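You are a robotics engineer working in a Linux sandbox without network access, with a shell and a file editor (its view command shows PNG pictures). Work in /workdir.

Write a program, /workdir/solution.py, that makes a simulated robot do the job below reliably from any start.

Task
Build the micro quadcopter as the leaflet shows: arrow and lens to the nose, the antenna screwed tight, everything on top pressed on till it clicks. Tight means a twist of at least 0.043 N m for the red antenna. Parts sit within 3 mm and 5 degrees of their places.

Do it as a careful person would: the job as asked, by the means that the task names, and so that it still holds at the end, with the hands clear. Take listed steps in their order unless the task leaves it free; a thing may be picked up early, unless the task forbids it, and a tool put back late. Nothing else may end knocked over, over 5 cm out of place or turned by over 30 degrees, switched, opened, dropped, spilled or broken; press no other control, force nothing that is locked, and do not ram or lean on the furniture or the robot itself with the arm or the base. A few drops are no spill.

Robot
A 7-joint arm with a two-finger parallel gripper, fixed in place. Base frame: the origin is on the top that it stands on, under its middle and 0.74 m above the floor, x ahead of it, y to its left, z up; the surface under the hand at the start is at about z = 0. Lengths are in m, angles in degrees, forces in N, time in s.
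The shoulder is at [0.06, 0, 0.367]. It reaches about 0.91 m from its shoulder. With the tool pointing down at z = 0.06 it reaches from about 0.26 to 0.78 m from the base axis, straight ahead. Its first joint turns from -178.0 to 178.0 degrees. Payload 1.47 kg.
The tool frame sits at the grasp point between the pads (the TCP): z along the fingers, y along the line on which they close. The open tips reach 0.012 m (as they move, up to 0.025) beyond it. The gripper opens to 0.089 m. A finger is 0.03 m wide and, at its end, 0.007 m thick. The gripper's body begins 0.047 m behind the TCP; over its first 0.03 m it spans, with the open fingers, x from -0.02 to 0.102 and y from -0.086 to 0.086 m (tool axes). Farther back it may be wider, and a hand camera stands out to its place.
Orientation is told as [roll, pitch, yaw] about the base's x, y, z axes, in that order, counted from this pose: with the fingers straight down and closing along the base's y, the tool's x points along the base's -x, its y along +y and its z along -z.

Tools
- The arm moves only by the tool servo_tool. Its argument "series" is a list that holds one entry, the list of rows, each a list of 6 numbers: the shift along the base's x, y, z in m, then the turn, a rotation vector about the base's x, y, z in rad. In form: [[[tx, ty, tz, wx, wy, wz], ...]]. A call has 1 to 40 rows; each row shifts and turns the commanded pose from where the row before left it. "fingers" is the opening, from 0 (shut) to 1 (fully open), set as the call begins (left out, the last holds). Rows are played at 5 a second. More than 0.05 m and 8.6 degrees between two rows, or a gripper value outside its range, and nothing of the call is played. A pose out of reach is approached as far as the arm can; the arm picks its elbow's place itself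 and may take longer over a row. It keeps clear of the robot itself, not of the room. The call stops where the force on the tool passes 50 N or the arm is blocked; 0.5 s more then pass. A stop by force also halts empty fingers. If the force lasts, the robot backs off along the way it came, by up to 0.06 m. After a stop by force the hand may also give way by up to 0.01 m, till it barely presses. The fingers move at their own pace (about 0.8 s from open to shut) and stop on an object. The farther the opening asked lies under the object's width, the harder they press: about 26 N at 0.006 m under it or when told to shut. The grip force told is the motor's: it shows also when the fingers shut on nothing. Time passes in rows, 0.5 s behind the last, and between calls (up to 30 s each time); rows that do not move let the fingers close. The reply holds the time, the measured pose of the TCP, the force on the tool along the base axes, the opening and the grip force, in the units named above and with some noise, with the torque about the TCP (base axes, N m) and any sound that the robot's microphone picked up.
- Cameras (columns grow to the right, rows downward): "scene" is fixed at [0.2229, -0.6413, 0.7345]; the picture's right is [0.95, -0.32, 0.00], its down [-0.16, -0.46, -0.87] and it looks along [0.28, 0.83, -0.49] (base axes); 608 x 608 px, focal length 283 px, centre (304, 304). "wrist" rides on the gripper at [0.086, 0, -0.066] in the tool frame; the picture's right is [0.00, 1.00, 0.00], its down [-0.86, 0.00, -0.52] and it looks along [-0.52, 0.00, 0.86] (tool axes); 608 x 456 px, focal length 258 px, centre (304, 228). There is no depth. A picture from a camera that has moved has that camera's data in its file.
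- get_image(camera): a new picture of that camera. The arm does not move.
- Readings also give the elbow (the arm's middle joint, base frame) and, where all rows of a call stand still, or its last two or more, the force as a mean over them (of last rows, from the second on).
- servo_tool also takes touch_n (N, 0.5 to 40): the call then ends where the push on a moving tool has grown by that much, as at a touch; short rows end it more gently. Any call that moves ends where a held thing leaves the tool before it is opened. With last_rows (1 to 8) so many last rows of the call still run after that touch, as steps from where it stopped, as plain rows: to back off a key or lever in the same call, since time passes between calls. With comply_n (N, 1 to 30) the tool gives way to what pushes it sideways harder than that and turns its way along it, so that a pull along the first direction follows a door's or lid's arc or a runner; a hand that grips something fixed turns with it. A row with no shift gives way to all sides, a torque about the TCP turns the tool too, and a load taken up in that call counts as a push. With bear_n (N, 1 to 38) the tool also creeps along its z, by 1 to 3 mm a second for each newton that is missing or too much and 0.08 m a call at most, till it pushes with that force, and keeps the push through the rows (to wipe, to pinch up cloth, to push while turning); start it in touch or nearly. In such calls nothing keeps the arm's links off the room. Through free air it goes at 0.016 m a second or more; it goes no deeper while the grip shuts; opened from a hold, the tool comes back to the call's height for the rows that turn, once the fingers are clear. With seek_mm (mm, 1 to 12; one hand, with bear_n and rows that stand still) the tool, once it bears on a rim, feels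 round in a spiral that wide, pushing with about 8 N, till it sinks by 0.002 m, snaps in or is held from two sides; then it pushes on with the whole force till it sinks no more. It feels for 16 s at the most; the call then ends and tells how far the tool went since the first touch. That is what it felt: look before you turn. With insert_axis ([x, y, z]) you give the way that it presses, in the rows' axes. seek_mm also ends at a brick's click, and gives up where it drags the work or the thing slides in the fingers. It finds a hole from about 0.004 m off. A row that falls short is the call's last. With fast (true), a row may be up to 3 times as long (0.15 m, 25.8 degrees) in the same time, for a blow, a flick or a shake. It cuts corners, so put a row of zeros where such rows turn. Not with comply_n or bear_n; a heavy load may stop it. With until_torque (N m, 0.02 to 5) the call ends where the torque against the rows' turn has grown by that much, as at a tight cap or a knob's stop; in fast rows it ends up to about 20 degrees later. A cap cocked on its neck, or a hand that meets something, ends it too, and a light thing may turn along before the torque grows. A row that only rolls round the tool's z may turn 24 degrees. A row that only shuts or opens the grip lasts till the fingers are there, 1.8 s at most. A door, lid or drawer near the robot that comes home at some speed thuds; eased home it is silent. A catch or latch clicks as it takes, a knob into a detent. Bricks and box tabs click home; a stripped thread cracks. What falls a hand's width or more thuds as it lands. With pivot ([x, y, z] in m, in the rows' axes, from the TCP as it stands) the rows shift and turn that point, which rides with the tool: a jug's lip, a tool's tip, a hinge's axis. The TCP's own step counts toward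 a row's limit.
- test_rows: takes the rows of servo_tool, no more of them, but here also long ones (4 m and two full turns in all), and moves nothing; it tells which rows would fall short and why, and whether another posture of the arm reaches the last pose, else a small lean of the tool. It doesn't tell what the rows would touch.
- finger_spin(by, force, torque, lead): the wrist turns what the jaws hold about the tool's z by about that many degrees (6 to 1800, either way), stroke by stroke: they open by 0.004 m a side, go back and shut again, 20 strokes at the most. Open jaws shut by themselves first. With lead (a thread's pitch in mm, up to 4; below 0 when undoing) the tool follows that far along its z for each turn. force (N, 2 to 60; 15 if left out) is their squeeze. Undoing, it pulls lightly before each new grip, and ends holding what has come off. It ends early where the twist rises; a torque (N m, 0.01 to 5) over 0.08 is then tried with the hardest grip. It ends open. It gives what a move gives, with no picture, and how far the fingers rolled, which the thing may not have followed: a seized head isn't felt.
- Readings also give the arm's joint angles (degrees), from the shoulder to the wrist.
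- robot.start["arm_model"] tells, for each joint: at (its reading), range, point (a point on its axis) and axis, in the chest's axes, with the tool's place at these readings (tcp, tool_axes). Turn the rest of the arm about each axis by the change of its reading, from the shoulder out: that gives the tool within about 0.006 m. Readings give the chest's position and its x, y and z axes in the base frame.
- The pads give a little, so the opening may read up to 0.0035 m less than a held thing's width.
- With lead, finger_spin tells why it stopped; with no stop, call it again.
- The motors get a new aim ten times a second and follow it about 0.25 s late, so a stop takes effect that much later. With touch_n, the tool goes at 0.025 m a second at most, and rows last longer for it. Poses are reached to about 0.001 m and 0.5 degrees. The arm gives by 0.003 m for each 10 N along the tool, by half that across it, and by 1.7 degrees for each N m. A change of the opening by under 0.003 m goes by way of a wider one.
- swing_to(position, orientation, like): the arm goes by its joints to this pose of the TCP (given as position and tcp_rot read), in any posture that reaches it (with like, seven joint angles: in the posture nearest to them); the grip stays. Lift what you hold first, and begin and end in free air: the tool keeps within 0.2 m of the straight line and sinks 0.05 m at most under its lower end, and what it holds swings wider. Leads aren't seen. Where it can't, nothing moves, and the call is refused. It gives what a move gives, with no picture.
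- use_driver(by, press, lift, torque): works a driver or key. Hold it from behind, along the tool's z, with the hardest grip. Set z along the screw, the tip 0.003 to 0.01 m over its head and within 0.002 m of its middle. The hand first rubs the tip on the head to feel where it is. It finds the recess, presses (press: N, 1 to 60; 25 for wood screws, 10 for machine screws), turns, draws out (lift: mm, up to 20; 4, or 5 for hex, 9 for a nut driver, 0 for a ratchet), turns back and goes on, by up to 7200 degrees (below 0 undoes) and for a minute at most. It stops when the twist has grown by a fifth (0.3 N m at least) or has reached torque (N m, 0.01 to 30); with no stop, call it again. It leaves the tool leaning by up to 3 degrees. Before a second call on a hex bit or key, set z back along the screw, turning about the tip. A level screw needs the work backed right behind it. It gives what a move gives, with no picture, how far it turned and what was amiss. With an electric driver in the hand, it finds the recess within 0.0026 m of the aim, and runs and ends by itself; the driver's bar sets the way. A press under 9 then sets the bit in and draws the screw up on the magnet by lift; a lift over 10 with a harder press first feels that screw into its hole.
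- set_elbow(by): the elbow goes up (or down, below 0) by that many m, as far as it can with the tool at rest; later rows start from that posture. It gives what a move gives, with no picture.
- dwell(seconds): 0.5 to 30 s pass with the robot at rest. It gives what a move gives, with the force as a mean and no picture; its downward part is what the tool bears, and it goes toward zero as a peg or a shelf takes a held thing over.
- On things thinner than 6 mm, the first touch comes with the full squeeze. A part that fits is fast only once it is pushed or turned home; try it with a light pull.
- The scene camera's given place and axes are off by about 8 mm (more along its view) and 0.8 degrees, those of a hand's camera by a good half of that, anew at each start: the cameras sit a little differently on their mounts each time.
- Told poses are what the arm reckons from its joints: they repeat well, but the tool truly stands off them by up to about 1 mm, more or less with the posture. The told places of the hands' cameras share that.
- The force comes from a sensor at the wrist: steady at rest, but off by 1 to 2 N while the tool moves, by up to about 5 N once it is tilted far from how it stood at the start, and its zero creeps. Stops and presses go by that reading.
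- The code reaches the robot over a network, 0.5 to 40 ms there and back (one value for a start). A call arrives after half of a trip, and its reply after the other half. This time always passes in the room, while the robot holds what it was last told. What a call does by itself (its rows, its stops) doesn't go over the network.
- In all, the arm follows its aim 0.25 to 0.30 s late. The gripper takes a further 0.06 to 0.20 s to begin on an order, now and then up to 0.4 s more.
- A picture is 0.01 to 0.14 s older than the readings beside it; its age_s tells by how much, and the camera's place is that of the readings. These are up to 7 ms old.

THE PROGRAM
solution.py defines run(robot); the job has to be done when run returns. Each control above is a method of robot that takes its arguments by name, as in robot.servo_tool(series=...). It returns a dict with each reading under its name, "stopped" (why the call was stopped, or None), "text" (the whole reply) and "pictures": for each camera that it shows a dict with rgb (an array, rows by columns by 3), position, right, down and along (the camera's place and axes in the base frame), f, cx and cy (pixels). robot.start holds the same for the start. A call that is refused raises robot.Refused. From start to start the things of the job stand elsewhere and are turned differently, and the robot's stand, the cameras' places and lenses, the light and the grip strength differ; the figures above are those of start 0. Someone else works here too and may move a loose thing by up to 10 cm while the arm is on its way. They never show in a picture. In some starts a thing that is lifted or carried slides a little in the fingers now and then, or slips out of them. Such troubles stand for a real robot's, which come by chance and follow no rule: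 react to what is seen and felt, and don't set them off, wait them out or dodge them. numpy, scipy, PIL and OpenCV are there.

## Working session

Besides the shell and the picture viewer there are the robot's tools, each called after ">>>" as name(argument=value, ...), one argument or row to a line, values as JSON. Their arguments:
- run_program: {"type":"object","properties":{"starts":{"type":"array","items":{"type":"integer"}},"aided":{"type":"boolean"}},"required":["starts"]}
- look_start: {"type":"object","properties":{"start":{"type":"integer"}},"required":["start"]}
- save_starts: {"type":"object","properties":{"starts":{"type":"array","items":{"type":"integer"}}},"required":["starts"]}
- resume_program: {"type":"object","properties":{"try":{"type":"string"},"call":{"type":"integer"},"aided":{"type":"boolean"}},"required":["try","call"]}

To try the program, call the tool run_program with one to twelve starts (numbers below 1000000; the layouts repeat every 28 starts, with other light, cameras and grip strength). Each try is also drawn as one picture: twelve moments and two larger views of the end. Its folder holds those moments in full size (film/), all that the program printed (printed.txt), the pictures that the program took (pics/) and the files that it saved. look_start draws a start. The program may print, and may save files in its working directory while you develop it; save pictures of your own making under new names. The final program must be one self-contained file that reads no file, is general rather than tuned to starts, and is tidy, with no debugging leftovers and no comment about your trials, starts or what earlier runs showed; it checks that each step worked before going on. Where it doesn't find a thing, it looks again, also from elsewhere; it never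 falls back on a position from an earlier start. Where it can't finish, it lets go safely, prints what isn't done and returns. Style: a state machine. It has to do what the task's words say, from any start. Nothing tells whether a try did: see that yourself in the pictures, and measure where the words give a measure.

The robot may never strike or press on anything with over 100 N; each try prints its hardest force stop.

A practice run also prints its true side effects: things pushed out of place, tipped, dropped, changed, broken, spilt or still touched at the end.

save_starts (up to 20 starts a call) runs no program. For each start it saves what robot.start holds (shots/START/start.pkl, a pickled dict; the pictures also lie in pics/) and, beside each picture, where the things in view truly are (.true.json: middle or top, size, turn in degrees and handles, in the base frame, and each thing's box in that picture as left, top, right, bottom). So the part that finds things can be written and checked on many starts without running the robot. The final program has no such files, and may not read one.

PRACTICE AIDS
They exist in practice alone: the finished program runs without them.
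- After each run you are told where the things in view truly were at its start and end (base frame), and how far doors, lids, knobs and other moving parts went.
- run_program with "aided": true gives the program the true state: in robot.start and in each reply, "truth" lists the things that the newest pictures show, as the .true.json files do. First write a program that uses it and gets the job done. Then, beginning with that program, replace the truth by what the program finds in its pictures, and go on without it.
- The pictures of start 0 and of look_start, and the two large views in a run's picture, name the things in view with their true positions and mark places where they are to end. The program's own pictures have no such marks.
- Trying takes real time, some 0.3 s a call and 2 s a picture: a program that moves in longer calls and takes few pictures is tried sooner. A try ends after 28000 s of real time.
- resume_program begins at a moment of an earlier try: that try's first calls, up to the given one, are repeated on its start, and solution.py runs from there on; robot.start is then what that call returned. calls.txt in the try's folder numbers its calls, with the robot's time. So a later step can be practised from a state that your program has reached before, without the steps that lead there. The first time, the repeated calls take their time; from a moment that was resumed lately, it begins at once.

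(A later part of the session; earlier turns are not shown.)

```bash
cd /workdir && sed -n 420,530p src/i_builder.py; cat src/f_parts.py
```

```text
            self.arm.set_opening(0)
            self.push(seat, kind.push)
        return self.clicked

    def press(self):
        """Presses a part that lies on its seat home with the shut fingertips, which leaves it free to settle."""
        top = self.room.frame @ self.step.seat @ shift(self.item.kind.shape.corners[:, 2].max() * Z)
        tools = top @ turn(Z, [90, -90]) @ FINGERS_DOWN @ shift(-fingertip(0) * Z)
        tool = tools[strain(tools).argmin()]
        self.arm.set_opening(0)
        self.travel([shift(.015 * Z) @ tool])
        if not self.move([shift(.004 * Z) @ tool], .004, touch_n=3):
            self.move([shift(-.006 * Z) @ tool], .0007, touch_n=8)
        self.rise(STANDOFF)
        return State.CHECK

    def screw(self):
        """Starts the thread without letting go, then spins the antenna on until it has twice taken the twist."""
        stud, grip_height = origin(self.room.frame @ self.step.seat), self.arm.tool[2, 3]
        turns = np.arange(10, 140, 10)
        self.move(shift(stud - np.outer(turns / 360, THREAD_MM * MM * Z)) @ turn(Z, -turns) @ shift(-stud)
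                  @ self.arm.tool, until_torque=1.5 * TWIST)
        self.let_go(self.plan.width + 1.5 * RELEASE, 0 * Z)
        stops = 0
        for degrees in (540, 720, 360, 360, 360, 360, 360):
            self.move([shift([*stud[:2], grip_height]) @ turn(Z, yaw(self.arm.tool)) @ FINGERS_DOWN], .002, touch_n=3)
            stopped = str(self.arm.spin(degrees, torque=TWIST, lead=THREAD_MM, force=15))
            if 'hold nothing' in stopped:
                raise Slip('the antenna has fallen off its stud')
            stops = stops + 1 if 'twist' in stopped else 0
            if stops == 2:
                break
        self.tight = stops == 2
        self.rise(STANDOFF)
        return State.CHECK

    def check(self):
        room, item = self.room, self.item
        step = self.step_of(item, self.steps)
        seats = room.frame @ step.seats
        item.pose = seats[apart(seats, item.pose)[1].argmin()]
        fast = self.tight if item.kind.joint is Joint.THREAD else self.clicked
        seated = (room.on_seat(item, [self.arm.look()], fast)
                  or room.on_seat(item, self.look_around(item.centre, NEAR, 2), fast))
        if not seated or not (fast or item.kind.joint is Joint.PINS):
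            raise Setback(f'the {item.kind.name} is not fast on its seat')
        self.steps.remove(step)
        room.loose.remove(item)
        room.built.append(item)
        self.item, self.failed, self.tries, self.jolted = None, [], 0, False
        return State.CHOOSE

    def refasten(self):
        """Grips and lightly presses the parts around the place where a catch let go, until one clicks."""
        suspects = [item for item in self.room.built if item.kind.joint is Joint.CATCH]
        for self.item in sorted(suspects, key=lambda item: norm(item.centre - self.arm.pops[-1]))[:5]:
            seated = self.item.pose
            with suppress(Setback):
                self.grip_seated()
                self.push(inverse(self.room.frame) @ seated, 4)
                self.let_go(self.plan.opening, self.plan.way)
            self.item.pose = seated
            if self.open_catches <= self.lost_catches:
                return State.CHOOSE
        self.lost_catches += 1
        return State.CHOOSE

    def set_down(self):
        self.tries += 1
        for _ in range(3):
            tool, way = self.planner().rest_for(inverse(self.hold), self.plan.width)
            self.travel([shift(.025 * Z) @ tool])
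            moved = turned = 0
            with suppress(Setback):
                moved, turned = self.measure_hold(self.arm.look())
            if moved < 1.5 * MM and turned < 1.5:
                break
        if not self.move([shift(.003 * Z) @ tool], .004, touch_n=3):
            self.move([shift(-.001 * Z) @ tool], .001, touch_n=2)
        self.let_go(self.plan.width + 2 * RELEASE, way)
        self.item.near, self.failed = False, []
        return State.INSPECT if self.due(self.item) and not self.jolted else State.CHOOSE

    def find_fallen(self):
        below = self.item.centre
        below[2] = self.room.ground_height(below) + .01
        self.room.loose.remove(self.item)
        self.item, self.failed = None, []
        self.rise(.03, touch_n=5)
        self.discover(self.look_around(below, (NEAR + WIDE) / 2, 2))
        return State.CHOOSE

    def finish(self):
        if self.hold is not None:
            with suppress(Setback, self.robot.Refused):
                self.set_down()
        if self.hold is not None:
            with suppress(Setback):
                self.rise(-self.arm.tool[2, 3], .003, touch_n=3)
                self.let_go(self.plan.width + RELEASE, STANDOFF * Z)
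        if self.room:
            with suppress(Setback, self.robot.Refused):
                self.item = None
                self.travel(self.planner().viewpoints(origin(self.room.frame), WIDE, ()), FULL_OPENING)
        undone = [step.kind.name for step in self.steps] + ['a catch that has let go'] * self.lost_catches
        print(f'Not done: {", ".join(undone)}.' if undone else 'The quadcopter is built.')


def run(robot):
    Builder(robot).run()


# ------------------------------------------------------------------------------------------- parts

MATCH = .4


class Pinch:
    """The ways to close the fingers along an axis on one point of a part (mm), the tips up to depth past it.

    On their way in, the fingers keep the gap spare from the part. Where that is below 0, they may graze it.
    """

    def __init__(self, axes, point, width, depth, cost=0., spare=1.):
        self.width, self.spare = width * MM, spare * MM
        side, sink = grid([0, -6, 6, -10, 10, -12.5, 12.5], np.unique([2, depth / 2 + 1, depth])).T
        pads = shift(np.c_[side * MM, 0 * side, sink * MM - fingertip(self.width)])
        aims = [shift(np.multiply(point, MM)) @ align(Y, axis) @ turn(Y, np.arange(0, 360, 10)) for axis in axes]
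        self.tools = (np.concatenate(aims)[:, None] @ pads).reshape(-1, 4, 4)
        self.costs = np.resize(cost + .8 * (side / 12) ** 2 + .2 * (depth - sink), len(self.tools))


def level_axes(step):
    return turn(Z, np.arange(0, 360, step))[:, :3, 0]


class Joint(Enum):
    """How a part is held on the build."""
    PINS = auto()
    CATCH = auto()
    THREAD = auto()


@dataclass(eq=False)
class Kind:
    name: str
    shape: Shape
    colour: str       # the colour to look for
    pinches: list
    rests: list       # its own directions that may point up while it lies flat
    spins: range      # turns about its own z to try in a search
    symmetry: int     # how many turns about its own z leave it the same
    lead: float       # how far above its seat it first meets the build
    balance: float    # the height of its centre of mass
    joint: Joint = Joint.CATCH
    push: float = 22  # the most that it is pushed with while held (N); with 0 it is let go, then pressed on
    rim: float = 0    # the radius of its rim, if it is a ring
    nips: tuple = ()  # pinches that are only good for drawing it out of a corner

    @property
    def alike(self):
        return turn(Z, np.arange(self.symmetry) * 360 / self.symmetry)

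    def in_doubt(self, fits):
        """Whether the best of the fits is weak, or has a close rival in another attitude."""
        (best, top), rivals = fits[0], fits[1:]
        return top < MATCH + .1 or any(score > top - .06 and apart(best @ self.alike, rival)[1].min() > 25
                                       for rival, score in rivals)


def controller_kind():
    pinches = [Pinch(level_axes(90), (0, 0, 4), 32.6, 2.5),
               *[Pinch([X, -X], (0, y, 4), 32.6, 2.5, cost=1) for y in (-9, 9)],
               *[Pinch([Y, -Y], (x, 0, 4), 32.6, 2.5, cost=1) for x in (-9, 9)]]
    return Kind('flight controller', Shape(controller_shape()), 'circuit', pinches, rests=[Z, -Z],
                spins=range(0, 90, 30), symmetry=1, lead=.0096, balance=.0062, joint=Joint.PINS, push=10)


def camera_kind():
    pinches = [Pinch([X, -X], (0, 0, 12), 18.6, 5),
               Pinch([Y, -Y], (0, -5, 12.3), 26.5, 5, cost=1),
               Pinch([Z, -Z], (0, 0, 9.6), 19.2, 5, cost=1)]
    return Kind('camera', Shape(camera_shape()), 'blue', pinches, rests=[Z, -Z, X, -X, -Y],
                spins=range(0, 90, 30), symmetry=1, lead=.005, balance=.0098)


def cover_kind():
    pinches = [Pinch([X, -X], (0, 0, 15), 38.4, 8),
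               Pinch([Y, -Y], (0, 0, 20.5), 62.8, 6, cost=1),
               *[Pinch([X, -X], (0, y, 16), 38.4, 2, cost=1.5) for y in (-14, 14)]]
    return Kind('cover', Shape(cover_shape()), 'yellow', pinches, rests=[Z, -Z, X, -X],
                spins=range(0, 180, 30), symmetry=2, lead=.013, balance=.015)


def battery_kind():
    pinches = [Pinch([X, -X], (0, 0, 13), 16.6, 5),
               Pinch([Y, -Y], (0, 0, 11), 57.2, 5, cost=.7),
               Pinch([Z, -Z], (0, 0, 9.6), 19.2, 5, cost=1)]
    return Kind('battery', Shape(battery_shape()), 'purple', pinches, rests=[Z, -Z, X, -X],
                spins=range(0, 180, 30), symmetry=1, lead=.006, balance=.0096, push=0)


def antenna_kind():
    return Kind('antenna', Shape(antenna_shape()), 'red', [Pinch(level_axes(15), (0, 0, 50), 17.4, 7)], rests=[Z],
                spins=range(1), symmetry=24, lead=.007, balance=.04, joint=Joint.THREAD)


def duct_kind():
    return Kind('duct', Shape(duct_shape()), 'shaded', [Pinch(level_axes(15), (0, 0, 16), 58, 8)], rests=[Z, -Z],
                spins=range(0, 120, 30), symmetry=3, lead=.021, balance=.0095, rim=.028)


def propeller_kind(colour, sense):
    pinches = [Pinch([Y, -Y], (0, 0, 7.5), 11.4, 4),
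               Pinch([Y, -Y], (0, 0, 3.5), 11.4, 2, cost=1),
               Pinch(level_axes(60)[[1, 2, 4, 5]], (0, 0, 8.8), 11.4, 2, cost=2.5, spare=.5),
               Pinch([X, -X], (0, 0, 3.6), 49.2, 4, cost=3),
               Pinch([Z, -Z], (0, 0, 6.2), 12.5, 3, cost=3),
               Pinch(level_axes(30)[[0, 1, 5, 6, 7, 11]], (0, 0, 8.8), 11.4, 4, cost=5.5, spare=-.8)]
    nips = [Pinch(level_axes(30), (0, 0, 10), 11.4, 3, cost=1)]
    for along, across, through in np.swapaxes(turn(Z, [0, 180]) @ turn(X, sense * BLADE_PITCH), 1, 2)[:, :3, :3]:
        nips += [Pinch([through, -through], 18 * along + 3.6 * Z, 1, 6),
                 Pinch([across, -across], 19 * along + 3.6 * Z, 9.2, 5, cost=1),
                 Pinch([through, -through], 22 * along + 3.6 * Z, 1, 2, cost=2)]
    return Kind(f'{colour} propeller', Shape(propeller_shape(colour, sense)), colour, pinches, rests=[Z, -Z, Y, -Y],
                spins=range(0, 180, 30), symmetry=2, lead=.007, balance=.0055, nips=tuple(nips))


@lru_cache
def leaflet_steps():
    """The leaflet's steps in order: what goes on, and its seat on the frame (mm)."""
    duct, orange, green = duct_kind(), propeller_kind('orange', 1), propeller_kind('green', -1)
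    steps = [(controller_kind(), (0, 0, 11)),
             (camera_kind(), (0, -46.5, 11)),
             (cover_kind(), (0, 0, 11)),
             (battery_kind(), (0, 0, 30.5)),
             (antenna_kind(), (0, 47, 16)),
             *[(duct, (x, y, 11)) for x, y in MOTORS],
             *[(orange if x * y > 0 else green, (x, y, 25.3)) for x, y in MOTORS]]
    return [Step(kind, shift(np.multiply(seat, MM))) for kind, seat in steps]


@dataclass(eq=False)
class Step:
    kind: Kind
    seat: np.ndarray

    @property
    def seats(self):
        return self.seat @ self.kind.alike


@dataclass(eq=False)
class Item:
    """A part where it was last seen, with how well it matched and whether that was from near by."""
    kind: Kind
    pose: np.ndarray
    score: float = 1
    near: bool = True
    trouble: float = 0

    @property
    def centre(self):
        return origin(self.pose @ shift(self.kind.shape.middle))

    @property
    def cloud(self):
        return transform(self.pose, self.kind.shape.cloud)

    def encircles(self, other):
        return not other.kind.rim and norm(other.centre - self.centre) < self.kind.rim
```

```bash
cd /workdir && cat src/g_room.py; cat tmp/f1.py; cat dev/lg.py
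```

```text
# -------------------------------------------------------------------------------------------- room

BOARD_HALF, BOARD_TOP = np.array([.29, .14]), .018
NEST_HALF, NEST_TOP = np.array([.072, .069]), .026
LEAFLET_HALF, LEAFLET_HEIGHT = np.array([.21, .0965]), .265
ROBOT_BOXES = [((-.3, -.139, .066), (.146, .222, .104)), ((-.3, -.12, 0), (.11, .18, .1)),
               ((-.03, -.09, 0), (.15, .09, .45))]
CELL = .002
PLANE = grid(np.arange(-260, 260) * CELL, np.arange(-200, 130) * CELL, [0]).reshape(520, -1, 3)
STRIP = PLANE[90:-90, 165:225]


def find_board(views):
    """The frame's rough pose, from the blue board that it stands on. Its tail is put away from the robot."""
    cell, cells = .006, np.arange(-150, 151)
    floor = grid(cells * cell, cells * cell, [BOARD_TOP]).reshape(len(cells), -1, 3)
    evidence = np.zeros(floor.shape[:2], np.float32)
    for view in views:
        rgb = cv2.GaussianBlur(view.rgb, (0, 0), 1)
        blueness = (rgb[..., 1:].mean(2) - rgb[..., 0]) / (rgb.mean(2) + 20)
        ahead = transform(inverse(view.camera), floor)[..., 2] > .05
        evidence += ahead * view.sample(view.project(floor), ramp(blueness, .04, .1) - ramp(-blueness, .12, .2) / 2)
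    best, found = -np.inf, None
    for heading in turn(Z, np.arange(0, 180, 3)):
        local = abs(floor[90:-90, 90:-90] @ heading[:3, :3])[..., :2]
        beyond = (local - BOARD_HALF).max(-1)
        stencil = np.where(beyond < 0, 1. * (local.max(-1) > .06), -1. * (beyond < .03))
        response = cv2.filter2D(evidence, -1, stencil, borderType=cv2.BORDER_CONSTANT)
        if response.max() > best:
            best, found = response.max(), shift(floor.reshape(-1, 3)[response.argmax()]) @ heading
    facing = found[:3, 1] @ origin(found) > 0
    return found @ shift((NEST_TOP - BOARD_TOP) * Z) @ turn(Z, 0 if facing else 180)


class Room:
    """The jig, the leaflet, the build as far as it has come, and the parts that lie about."""

    def __init__(self, frame):
        self.frame = self.jig = frame
        self.leaflet = frame @ shift((0, .27, -NEST_TOP))
        self.frame_shape = Shape(frame_shape())
        self.jig_shape = Shape(jig_shape())
        self.board_shape = Shape(painted('board', prism(grid([-1, 1], [-1, 1]) * BOARD_HALF, 0, BOARD_TOP) / MM))
        self.built, self.loose, self.dismissed = [], [], []

    def ground(self, points, widen=0.):
        """Distance from the table, the board and the floor of the nest."""
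        local = transform(inverse(self.jig), points)
        slabs = [box_distance(local, (*(-half - widen), -1), (*(half + widen), top - NEST_TOP))
                 for half, top in ((BOARD_HALF, BOARD_TOP), (NEST_HALF, NEST_TOP))]
        return np.minimum.reduce([points[..., 2], *slabs])

    def ground_height(self, points):
        local = abs(transform(inverse(self.jig), points))[..., :2]
        return np.select([(local < NEST_HALF).all(-1), (local < BOARD_HALF).all(-1)], [NEST_TOP, BOARD_TOP], 0)

    def backdrop(self, points):
        """Distance from the leaflet and the wall behind it."""
        x, y, z = np.moveaxis(abs(transform(inverse(self.leaflet), points)), -1, 0)
        slope = .94 * (y - LEAFLET_HALF[1] * (1 - z / LEAFLET_HEIGHT))
        leaflet = np.maximum(np.maximum(x - LEAFLET_HALF[0], z - LEAFLET_HEIGHT), slope) - .004
        return np.minimum(leaflet, .32 - transform(inverse(self.jig), points)[..., 1])

    def furniture(self, points):
        """Distance from the backdrop and the robot's own stand."""
        return np.minimum.reduce([self.backdrop(points), *[box_distance(points, *box) for box in ROBOT_BOXES]])

    def clearance(self, points):
        return np.minimum(self.ground(points, 1.5 * MM), self.furniture(points))

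    def bodies(self, but=None):
        """The frame and the parts, seated or loose, as (shape, pose)."""
        parts = [(item.kind.shape, item.pose) for item in self.built + self.loose if item is not but]
        return [(self.frame_shape, self.frame), *parts]

    def screens(self, point, but=None):
        """The bodies that may hide what lies at this point."""
        near = [(shape, at) for shape, at in self.bodies(but) if norm(origin(at) - point) < .12]
        return near if self.ground_height(point) else near + [(self.board_shape, self.jig @ shift(-NEST_TOP * Z))]

    def build(self):
        """The frame and the seated parts, as (shape, pose)."""
        return self.bodies()[:1 + len(self.built)]

    def move_frame(self, frame):
        for item in self.built:
            item.pose = frame @ inverse(self.frame) @ item.pose
        self.frame = frame

    def strays(self):
        """The loose parts that lie on the build, or in a ring."""
        return [item for item in self.loose
                if self.on_build(item.centre) or any(ring.encircles(item) for ring in self.loose)]

    def hindrance(self, blocked):
        """The nearest part that can be taken away from beside this one, or None.

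        Of the seated parts only an empty duct comes off without disturbing the rest.
        """
        movable = [item for item in self.loose if item is not blocked]
        if blocked in self.strays():
            movable += [ring for ring in self.built if ring.kind.rim and not any(map(ring.encircles, self.built))]
        tree = KDTree(blocked.cloud)
        gaps = {item: tree.query(item.cloud)[0].min() + .02 * item.trouble for item in movable}
        return min((item for item in gaps if gaps[item] < .05), key=gaps.get, default=None)

    def obstacles(self, but=None):
        """Points on everything small. A row: place, and the gap to keep from it."""
        gaps = [MM, MM] + [MM if item in self.built else 2 * MM if item.near else 6 * MM
                           for item in self.built + self.loose if item is not but]
        return np.vstack([np.c_[transform(at, shape.cloud), np.full(len(shape.cloud), gap)]
                          for (shape, at), gap in zip([(self.jig_shape, self.jig)] + self.bodies(but), gaps)])

    def perch(self, turned=0):
        """A pose of the tool high over the frame, its camera's side turned from pointing away from the robot."""
        centre = origin(self.frame)
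        return shift([*centre[:2], .34]) @ turn(Z, azimuth(centre) + 180 + turned) @ FINGERS_DOWN

    def in_sight(self, eye, point):
        return self.furniture(np.linspace(eye, point, 30)[:-1]).min() > -.004

    def find_frame(self, view):
        """Fits the frame near where it is thought to be; returns how well it matched."""
        self.frame, score = locate(self.frame_shape, Sight(view), self.frame, FLAT)
        self.jig = self.frame
        return score

    def fit_frame(self, near, wide):
        """Fits the frame, either way round, and the camera's mount. Returns the mount and the worst near match."""
        sights = [Sight(view) for view in near + wide if view.shows(origin(self.frame)[None])[0]]
        self.jig, mount = calibrate(self.frame_shape, sights, self.frame)
        for view in near + wide:
            view.mount = mount
        fits = [(frame, min(agreement(self.frame_shape, [Sight(view)], frame[None], True)[0] for view in near))
                for frame in self.jig @ turn(Z, [0, 180])]
        self.frame, score = best_fit(fits)
        return mount, score

    def follow_frame(self, views):
        """Moves the frame to where the pictures show it, if it has shifted. Returns whether they show it."""
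        shape, sights = self.frame_shape, [Sight(view, self.build()[1:]) for view in views]
        offsets = np.linspace(-.024, .024, 7)
        poses = shift(grid(offsets, offsets, [0]))[:, None] @ self.frame @ turn(Z, np.arange(-20, 21, 10))
        poses = refine(shape, sights, poses.reshape(-1, 4, 4), (8, 6, 4, 3, 2), LEVEL)
        poses = distinct(poses, agreement(shape, sights, poses), 4, 3)
        frame, score = best_fit(polish(shape, sights, p) for p in poses)
        unmoved = agreement(shape, sights, self.frame[None], True)[0]
        if score > max(unmoved + .08, MATCH - .1):
            self.move_frame(frame)
            return True
        return unmoved > MATCH / 2

    def find_leaflet(self, views):
        """Fits the leaflet's face by the paper along its foot and its sides."""
        def border(inset):
            x, up = LEAFLET_HALF[0] - inset, np.linspace(.05, .6, 20)
            face = np.vstack([grid(np.linspace(-x, x, 60), [inset / LEAFLET_HEIGHT]), grid([-x, x], up)])
            return np.c_[face[:, 0], LEAFLET_HALF[1] * (face[:, 1] - 1), LEAFLET_HEIGHT * face[:, 1]]

        papers = [likeness(view.rgb, COLOURS.index('white')) for view in views]
        self.leaflet = self.jig @ shift((0, .27, -NEST_TOP))
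        for size, inset in ((.012, .01), (.003, .005)):
            trials = size * grid(np.arange(-12, 13), np.arange(-4, 5), [0])
            poses = (self.leaflet @ shift(trials)[:, None] @ turn(Z, np.arange(-4, 5) * size * 200)).reshape(-1, 4, 4)
            score = 0
            for view, paper in zip(views, papers):
                inner, outer = (view.project(transform(poses, border(side * inset))) for side in (1, -1))
                shown = view.sample(inner, view.free) * view.sample(outer, view.free)
                score += (shown * (view.sample(inner, paper) - view.sample(outer, paper))).sum(1)
            self.leaflet = poses[score.argmax()]

    def blobs(self, kind, view):
        """Yields the points of a plane over the ground, with how far each is amid a patch of the kind's colour."""
        patch = kind.shape.patch(kind.colour)
        size = np.clip(.75 * np.sqrt(patch[:, :2].var(0).sum()), .006, .016) / CELL
        floor = transform(self.jig, PLANE)
        floor[..., 2] = self.ground_height(floor)
        for height in {.01, max(.01, patch[:, 2].mean().round(2))}:
            pixels = view.project(floor + height * Z)
            colour = likeness(view.sample(pixels), COLOURS.index(kind.colour)) ** 2 * view.sample(pixels, view.free)
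            _, labels, boxes, _ = cv2.connectedComponentsWithStats(np.uint8(colour > .3))
            broad = (boxes[:, 2:4].max(1) * CELL > 2.6 * kind.shape.radius + .01)[labels] & (labels > 0)
            colour *= np.where(cv2.dilate(np.uint8(broad), np.ones((7, 7))), .15, 1)
            amid, around = (cv2.GaussianBlur(colour, (0, 0), blur) for blur in (size, 2.5 * size))
            yield floor + height * Z, amid - around

    def rings(self, kind, view):
        """Yields the points of planes, with how far each is the centre of a bright rim like the kind's.

        The planes are those of a rim over the table, over the board, and leaning on each edge of the board.
        """
        off_rim = norm(grid(*[np.arange(-20, 21) * CELL] * 2), axis=1).reshape(41, 41) - kind.rim
        sharp, soft = (np.exp(-.5 * (off_rim / width) ** 2) for width in (.002, .007))
        ridges = ramp(cv2.morphologyEx(view.rgb.mean(2), cv2.MORPH_TOPHAT, np.ones((7, 7))), 4, 25)
        ridges = cv2.GaussianBlur(ridges * likeness(view.rgb, COLOURS.index(kind.colour)) * view.free, (0, 0), .8)
        board = self.jig @ shift((BOARD_TOP - NEST_TOP) * Z)
        slopes = [(board @ turn(Z, 90 * side) @ shift(-BOARD_HALF[1 - side % 2] * Y) @ turn(X, 27), STRIP)
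                  for side in range(4)]
        for base, plane in [(board @ shift(-BOARD_TOP * Z), PLANE), (board, PLANE), *slopes]:
            points = transform(base, plane + kind.shape.corners[:, 2].max() * Z)
            flat = view.sample(view.project(points), ridges)
            yield points, 3 * (cv2.filter2D(flat, -1, sharp / sharp.sum() - soft / soft.sum()) - .1)

    def spots(self, kind, views):
        """Places where a picture may show a part of this kind, the likeliest first."""
        found = []
        for view in views:
            for points, strength in chain(self.rings(kind, view) if kind.rim else (), self.blobs(kind, view)):
                strength *= np.where(self.on_build(points), .3, 1)
                strength *= ramp(view.camera[2, 3] / norm(points - origin(view.camera), axis=-1), .45, .7)
                peaks = (strength >= cv2.dilate(strength, np.ones((11, 11)))) & (strength > .015)
                found += [spot for spot in zip(strength[peaks], points[peaks])
                          if self.in_sight(origin(view.camera), spot[1])]
        return [point for _, point in sorted(found, key=lambda spot: -spot[0])]

    def on_build(self, points):
        return (abs((points - origin(self.frame)) @ self.frame[:3, :2]) < (.085, .08)).all(-1)

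    def implausible(self, shape, poses):
        """A penalty for poses that sink into the ground or float above it; on the build a part may lie higher."""
        gap = self.ground(transform(poses, shape.cloud[::3])).min(-1)
        off = np.where(self.on_build(origin(poses @ shift(shape.middle))), -gap, abs(gap))
        return .15 * ramp(off, .001, .005) + .3 * ramp(-gap, .006, .02)

    def unfounded(self, shape, at):
        """A penalty for a pose over the build that is a seated part's, sinks into the build or rests on nothing."""
        cloud, centre = transform(at, shape.cloud), origin(at @ shift(shape.middle))
        if not self.on_build(centre):
            return 0
        if any(item.kind.shape is shape and norm(item.centre - centre) < .008 for item in self.built):
            return 1
        solid = [(self.jig_shape, self.jig)] + self.build()
        gaps = np.min([self.ground(cloud)] + [body.distance(transform(inverse(p), cloud)) for body, p in solid], 0)
        return .25 * max(ramp(gaps.min(), .002, .005), ramp((gaps < -MM).mean(), .02, .06))

    def laid_flat(self, kind, rough):
        """The pose in which the part would lie flat on the ground, if rough is near one."""
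        ups = np.array(kind.rests) @ rough[:3, :3].T
        up, centre = ups[ups[:, 2].argmax()], origin(rough @ shift(kind.shape.middle))
        flat = shift(centre) @ align(up, Z) @ shift(-centre) @ rough
        points = transform(flat, kind.shape.corners)
        gap = (points[:, 2] - self.ground_height(points)).min()
        return shift(-gap * Z) @ flat if angle_between(up, Z) < 13 and abs(gap) < .006 else None

    def settle(self, kind, sights, fit):
        """Lays a fitted part flat unless that matches the pictures clearly worse."""
        flat = self.laid_flat(kind, fit[0])
        if flat is not None:
            flat, score = polish(kind.shape, sights, flat, FLAT)
            if score > fit[1] - .04:
                return flat, score
        return fit

    def sights(self, views, point, but=None):
        """The views that show this point, the nearest first."""
        views = [v for v in views if v.shows(point[None])[0] and self.in_sight(origin(v.camera), point)]
        return [Sight(v, self.screens(point, but)) for v in sorted(views, key=lambda v: norm(origin(v.camera) - point))]

    def lying_at(self, kind, point):
        """The poses in which a part may lie flat on the ground under point."""
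        spins = turn(Z, np.arange(0, 360 / kind.symmetry, 30))
        poses = np.concatenate([spins @ align(rest, Z) for rest in kind.rests]) @ shift(-kind.shape.middle)
        heights = self.ground_height(point) - transform(poses, kind.shape.corners)[..., 2].min(1)
        return shift(point * (1, 1, 0) + np.outer(heights, Z)) @ poses

    def identify(self, kind, sights, point, earlier=()):
        """How a part of this kind may lie near point, perhaps as it did earlier: (pose, score), the best first."""
        if not sights:
            return [(shift(point), 0)]
        likely = np.array([*self.lying_at(kind, point), *earlier])
        fits = search(kind, sights, point, likely, partial(self.implausible, kind.shape))
        top = max(score for _, score in fits)
        fits = [self.settle(kind, sights, fit) if fit[1] > max(top - .15, .2) else fit for fit in fits]
        fits = read_label(kind.shape, sights, [(p, score - self.unfounded(kind.shape, p)) for p, score in fits])
        fits.sort(key=lambda fit: -fit[1])
        penalty = .35 * blending(kind.shape, kind.colour, sights, fits[0][0])
        return [(fitted, score - penalty) for fitted, score in fits]

    def doubt(self, item):
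        """A penalty for a part seen from afar: in an odd attitude, in the furniture, or where there was none."""
        upright = (np.array(item.kind.rests) @ item.pose[:3, :3].T)[:, 2].max()
        mistakes = sum(other.kind is item.kind and norm(other.centre - item.centre) < .03 for other in self.dismissed)
        return .15 * ((upright < .75) + mistakes) + (self.furniture(item.centre[None])[0] < -.004)

    def discover(self, kind, count, views):
        """Adds parts of this kind that the views show to the loose ones, until count are known."""
        apart_by = max(kind.shape.radius * .9, .02)
        known = [item.centre for item in self.loose if item.kind is kind]
        missing, found = count - len(known), []
        known += [item.centre for item in self.built if item.kind is kind]
        tried, limit = list(known), len(known) + len(self.dismissed) + 2 * count + 6
        for point in self.spots(kind, views) if missing > 0 else []:
            sights = self.sights(views, point)[:2]
            if not sights or any(norm((point - other)[:2]) < apart_by for other in tried):
                continue
            item = Item(kind, *self.identify(kind, sights, point)[0], near=False)
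            item.score -= self.doubt(item)
            tried.append(point)
            if item.score > MATCH - .1 and all(norm(item.centre - other) > apart_by / 2 for other in known):
                found.append(item)
                known.append(item.centre)
                tried.append(item.centre)
            if sum(item.score > MATCH + .1 for item in found) >= missing or len(tried) > limit + len(found):
                break
        self.loose += sorted(found, key=lambda item: -item.score)[:max(missing, 0)]

    def dismiss(self, item):
        self.loose.remove(item)
        self.dismissed.append(item)

    def refresh(self, views, target):
        """Measures the parts around target anew, and drops those that are gone."""
        for item in [i for i in self.loose if i is not target and norm(i.centre - target.centre) < .12]:
            sights = self.sights(views, item.centre, item)
            if len(sights) < 2:
                continue
            fit = self.settle(item.kind, sights, polish(item.kind.shape, sights, item.pose, reaches=(4, 2.5, 1.5)))
            if fit[1] < MATCH + .15:
                fit = self.identify(item.kind, sights, item.centre, [item.pose])[0]
            if fit[1] > MATCH - .1:
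                (item.pose, item.score), item.near = fit, True
            else:
                self.loose.remove(item)

    def confirm(self, item, view, earlier):
        """Whether the part is where it was measured, as far as a last picture shows. That adds to the measurement."""
        shape, hiding = item.kind.shape, self.screens(item.centre, but=item)
        sights = [Sight(v, hiding) for v in (view, *earlier)]
        if sights[0].seen(transform(inverse(view.camera), item.cloud)[None], True).mean() < .4:
            return True
        fitted, score = polish(shape, sights[:1], item.pose, (.001, .001, .0005, .01, .01, .03))
        if score < MATCH - .1 or apart(fitted @ shift(shape.middle), item.pose @ shift(shape.middle))[0] > .003:
            return False
        item.pose = self.settle(item.kind, sights, polish(shape, sights, item.pose))[0]
        return True

    def on_seat(self, item, views, clicked):
        """Whether the pictures show the part at its pose, which is its seat. A click makes up for a poor sight."""
        sights = [Sight(view, hiding=self.bodies(but=item)) for view in views]
        fitted, score = polish(item.kind.shape, sights, item.pose, (.0005, .0005, .003, .02, .02, .05), (4, 3, 2, 1.5))
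        off, turned = apart(fitted, item.pose)
        return score > MATCH - .15 * clicked and off < (.004 if clicked else .002) and turned < 5 + 3 * clicked
import re,glob
for d in sorted(glob.glob('runs/0*')):
    try: t=open(d+'/trace.txt').read().split('\n')
    except: continue
    st=[]
    for l in t:
        m=re.match(r'== (\w+) #(\d+) t=\S+ tries=\d+ built=\d+ ([a-z ]+) \((.*?),(.*?),(.*?)\) tilt (\S+)',l)
        if m: st.append((m[1],int(m[2]),m[3],float(m[4]),float(m[5]),float(m[6]),float(m[7])))
    for a,b,c in zip(st,st[1:],st[2:]):
        if a[0]=='set_down' and b[0]=='inspect' and c[0]=='grip' and a[2]==c[2] and a[6]>40 and b[6]>25:
            print(a[2].ljust(18),d[5:].ljust(13),a[1],f'from {a[6]:.0f} let go at {b[6]:.0f} z={b[5]:.0f} -> {c[6]:.0f} z={c[5]:.0f} moved {((b[3]-c[3])**2+(b[4]-c[4])**2)**.5:.0f}')
import sys,time,pickle,glob,re; sys.path.insert(0,'/workdir/dev')
import importlib, prog
from prog import *
from mont import montage
from off import overlay, text
from PIL import Image
exec(open('/workdir/dev/trace.py').read())
np.set_printoptions(precision=2,suppress=True,linewidth=160)
class Fake:
    Refused=type('Refused',(Exception,),{})
    def __init__(s,start): s.start=start
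    def test_rows(s,**k): return {}
class Log:
    def __init__(s,name):
        s.dir=sorted(glob.glob(f'/workdir/runs/{name}'))[0]; s.e=[]
        with open(s.dir+'/log.pkl','rb') as f:
            while True:
                try: s.e.append(pickle.load(f))
                except EOFError: break
        s.start=s.e[0][1]
        s.v={e[1]:e for e in s.e if e[0]=='view'}
        s.states=[e for e in s.e if e[0]=='state']
        fs=sorted(glob.glob(s.dir+'/pics/*_wrist.png'),key=lambda f:int(f.split('/')[-1].split('_')[0]))
        s.files=dict(zip(list(s.v)[::-1],fs[::-1]))
    def rgb(s,n): return np.array(Image.open(s.files[n]).convert('RGB'))
    def view(s,n,mount=None):
        _,n,tool,op,m,gains,f,c=s.v[n]
        return View(dict(f=f,cx=c[0],cy=c[1],rgb=s.rgb(n)),tool,op,m if mount is None else mount,gains)
    def views(s,a,b,mount=None): return [s.view(n,mount) for n in s.v if a<=n<=b]
    def state(s,n,name=None):
        return [e for e in s.states if e[2]<=n and (name is None or e[1]==name)][-1]
    def builder(s,n,name=None):
        e=s.state(n,name); b=Builder(Fake(s.start)); _restore(b,e[3]); T=e[3]['tool']
        b.arm.reading=dict(s.start,position=origin(T),tcp_rot=Rotation.from_matrix((T@FINGERS_DOWN)[:3,:3]).as_euler('xyz',degrees=True),grip_width=e[3]['opening'])
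        return b
fmt=_fmt
def whole(v,bodies=(),scale=1,gamma=.75,label=None):
    im=cv2.resize((255*np.clip(v.rgb/255.,0,1)**gamma).astype(np.uint8),None,fx=scale,fy=scale,interpolation=cv2.INTER_CUBIC)
    for shape,T in bodies:
        o,_,local=Sight(v).features(shape,T[None],True); P=transform(local,o[...,:3])[0]
        for p in v.pixels(P[P[:,2]>.02])*scale: cv2.circle(im,(int(p[0]),int(p[1])),0,(255,0,255),-1)
    im=im[::-1,::-1].copy()
    return text(im,label) if label else im
def zoom(v,point,size=.12,out=400,bodies=(),gamma=.75,label=None):
    loc=transform(inverse(v.camera),np.array(point)[None])[0]; c=v.pixels(loc); w=size*v.focal/max(loc[2],.05); s=out/w
    A=np.array([[s,0,out/2-s*(c[0]-.5)],[0,s,out/2-s*(c[1]-.5)]])
    im=cv2.warpAffine(v.rgb,A,(out,out),flags=cv2.INTER_CUBIC); im=(255*np.clip(im/255.,0,1)**gamma).astype(np.uint8)
    for shape,T in bodies:
        o,_,local=Sight(v).features(shape,T[None],True); P=transform(local,o[...,:3])[0]
        for p in (v.pixels(P[P[:,2]>.02])-c)*s+out/2: cv2.circle(im,(int(round(p[0])),int(round(p[1]))),1,(255,0,255),-1)
    im=im[::-1,::-1].copy()
    return text(im,label) if label else im
def flat(v,T,cx,cy,size,z=0,out=600,step=.01,gamma=.75):
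    g=(np.arange(out)-out/2+.5)*size/out; Xg,Yg=np.meshgrid(g+cx,cy-g)
    P=transform(T,np.stack([Xg,Yg,Xg*0+z],-1)); im=v.sample(v.project(P),method=cv2.INTER_CUBIC)
    im=(255*np.clip(im/255.,0,1)**gamma).astype(np.uint8).copy()
    for x in np.arange(np.ceil((cx-size/2)/step),np.floor((cx+size/2)/step)+1)*step:
        for y in np.arange(np.ceil((cy-size/2)/step),np.floor((cy+size/2)/step)+1)*step:
            cv2.drawMarker(im,(int((x-cx)/size*out+out/2),int((cy-y)/size*out+out/2)),(255,0,255) if round(x/step)%5 or round(y/step)%5 else (0,255,0),cv2.MARKER_CROSS,3)
    return im
```

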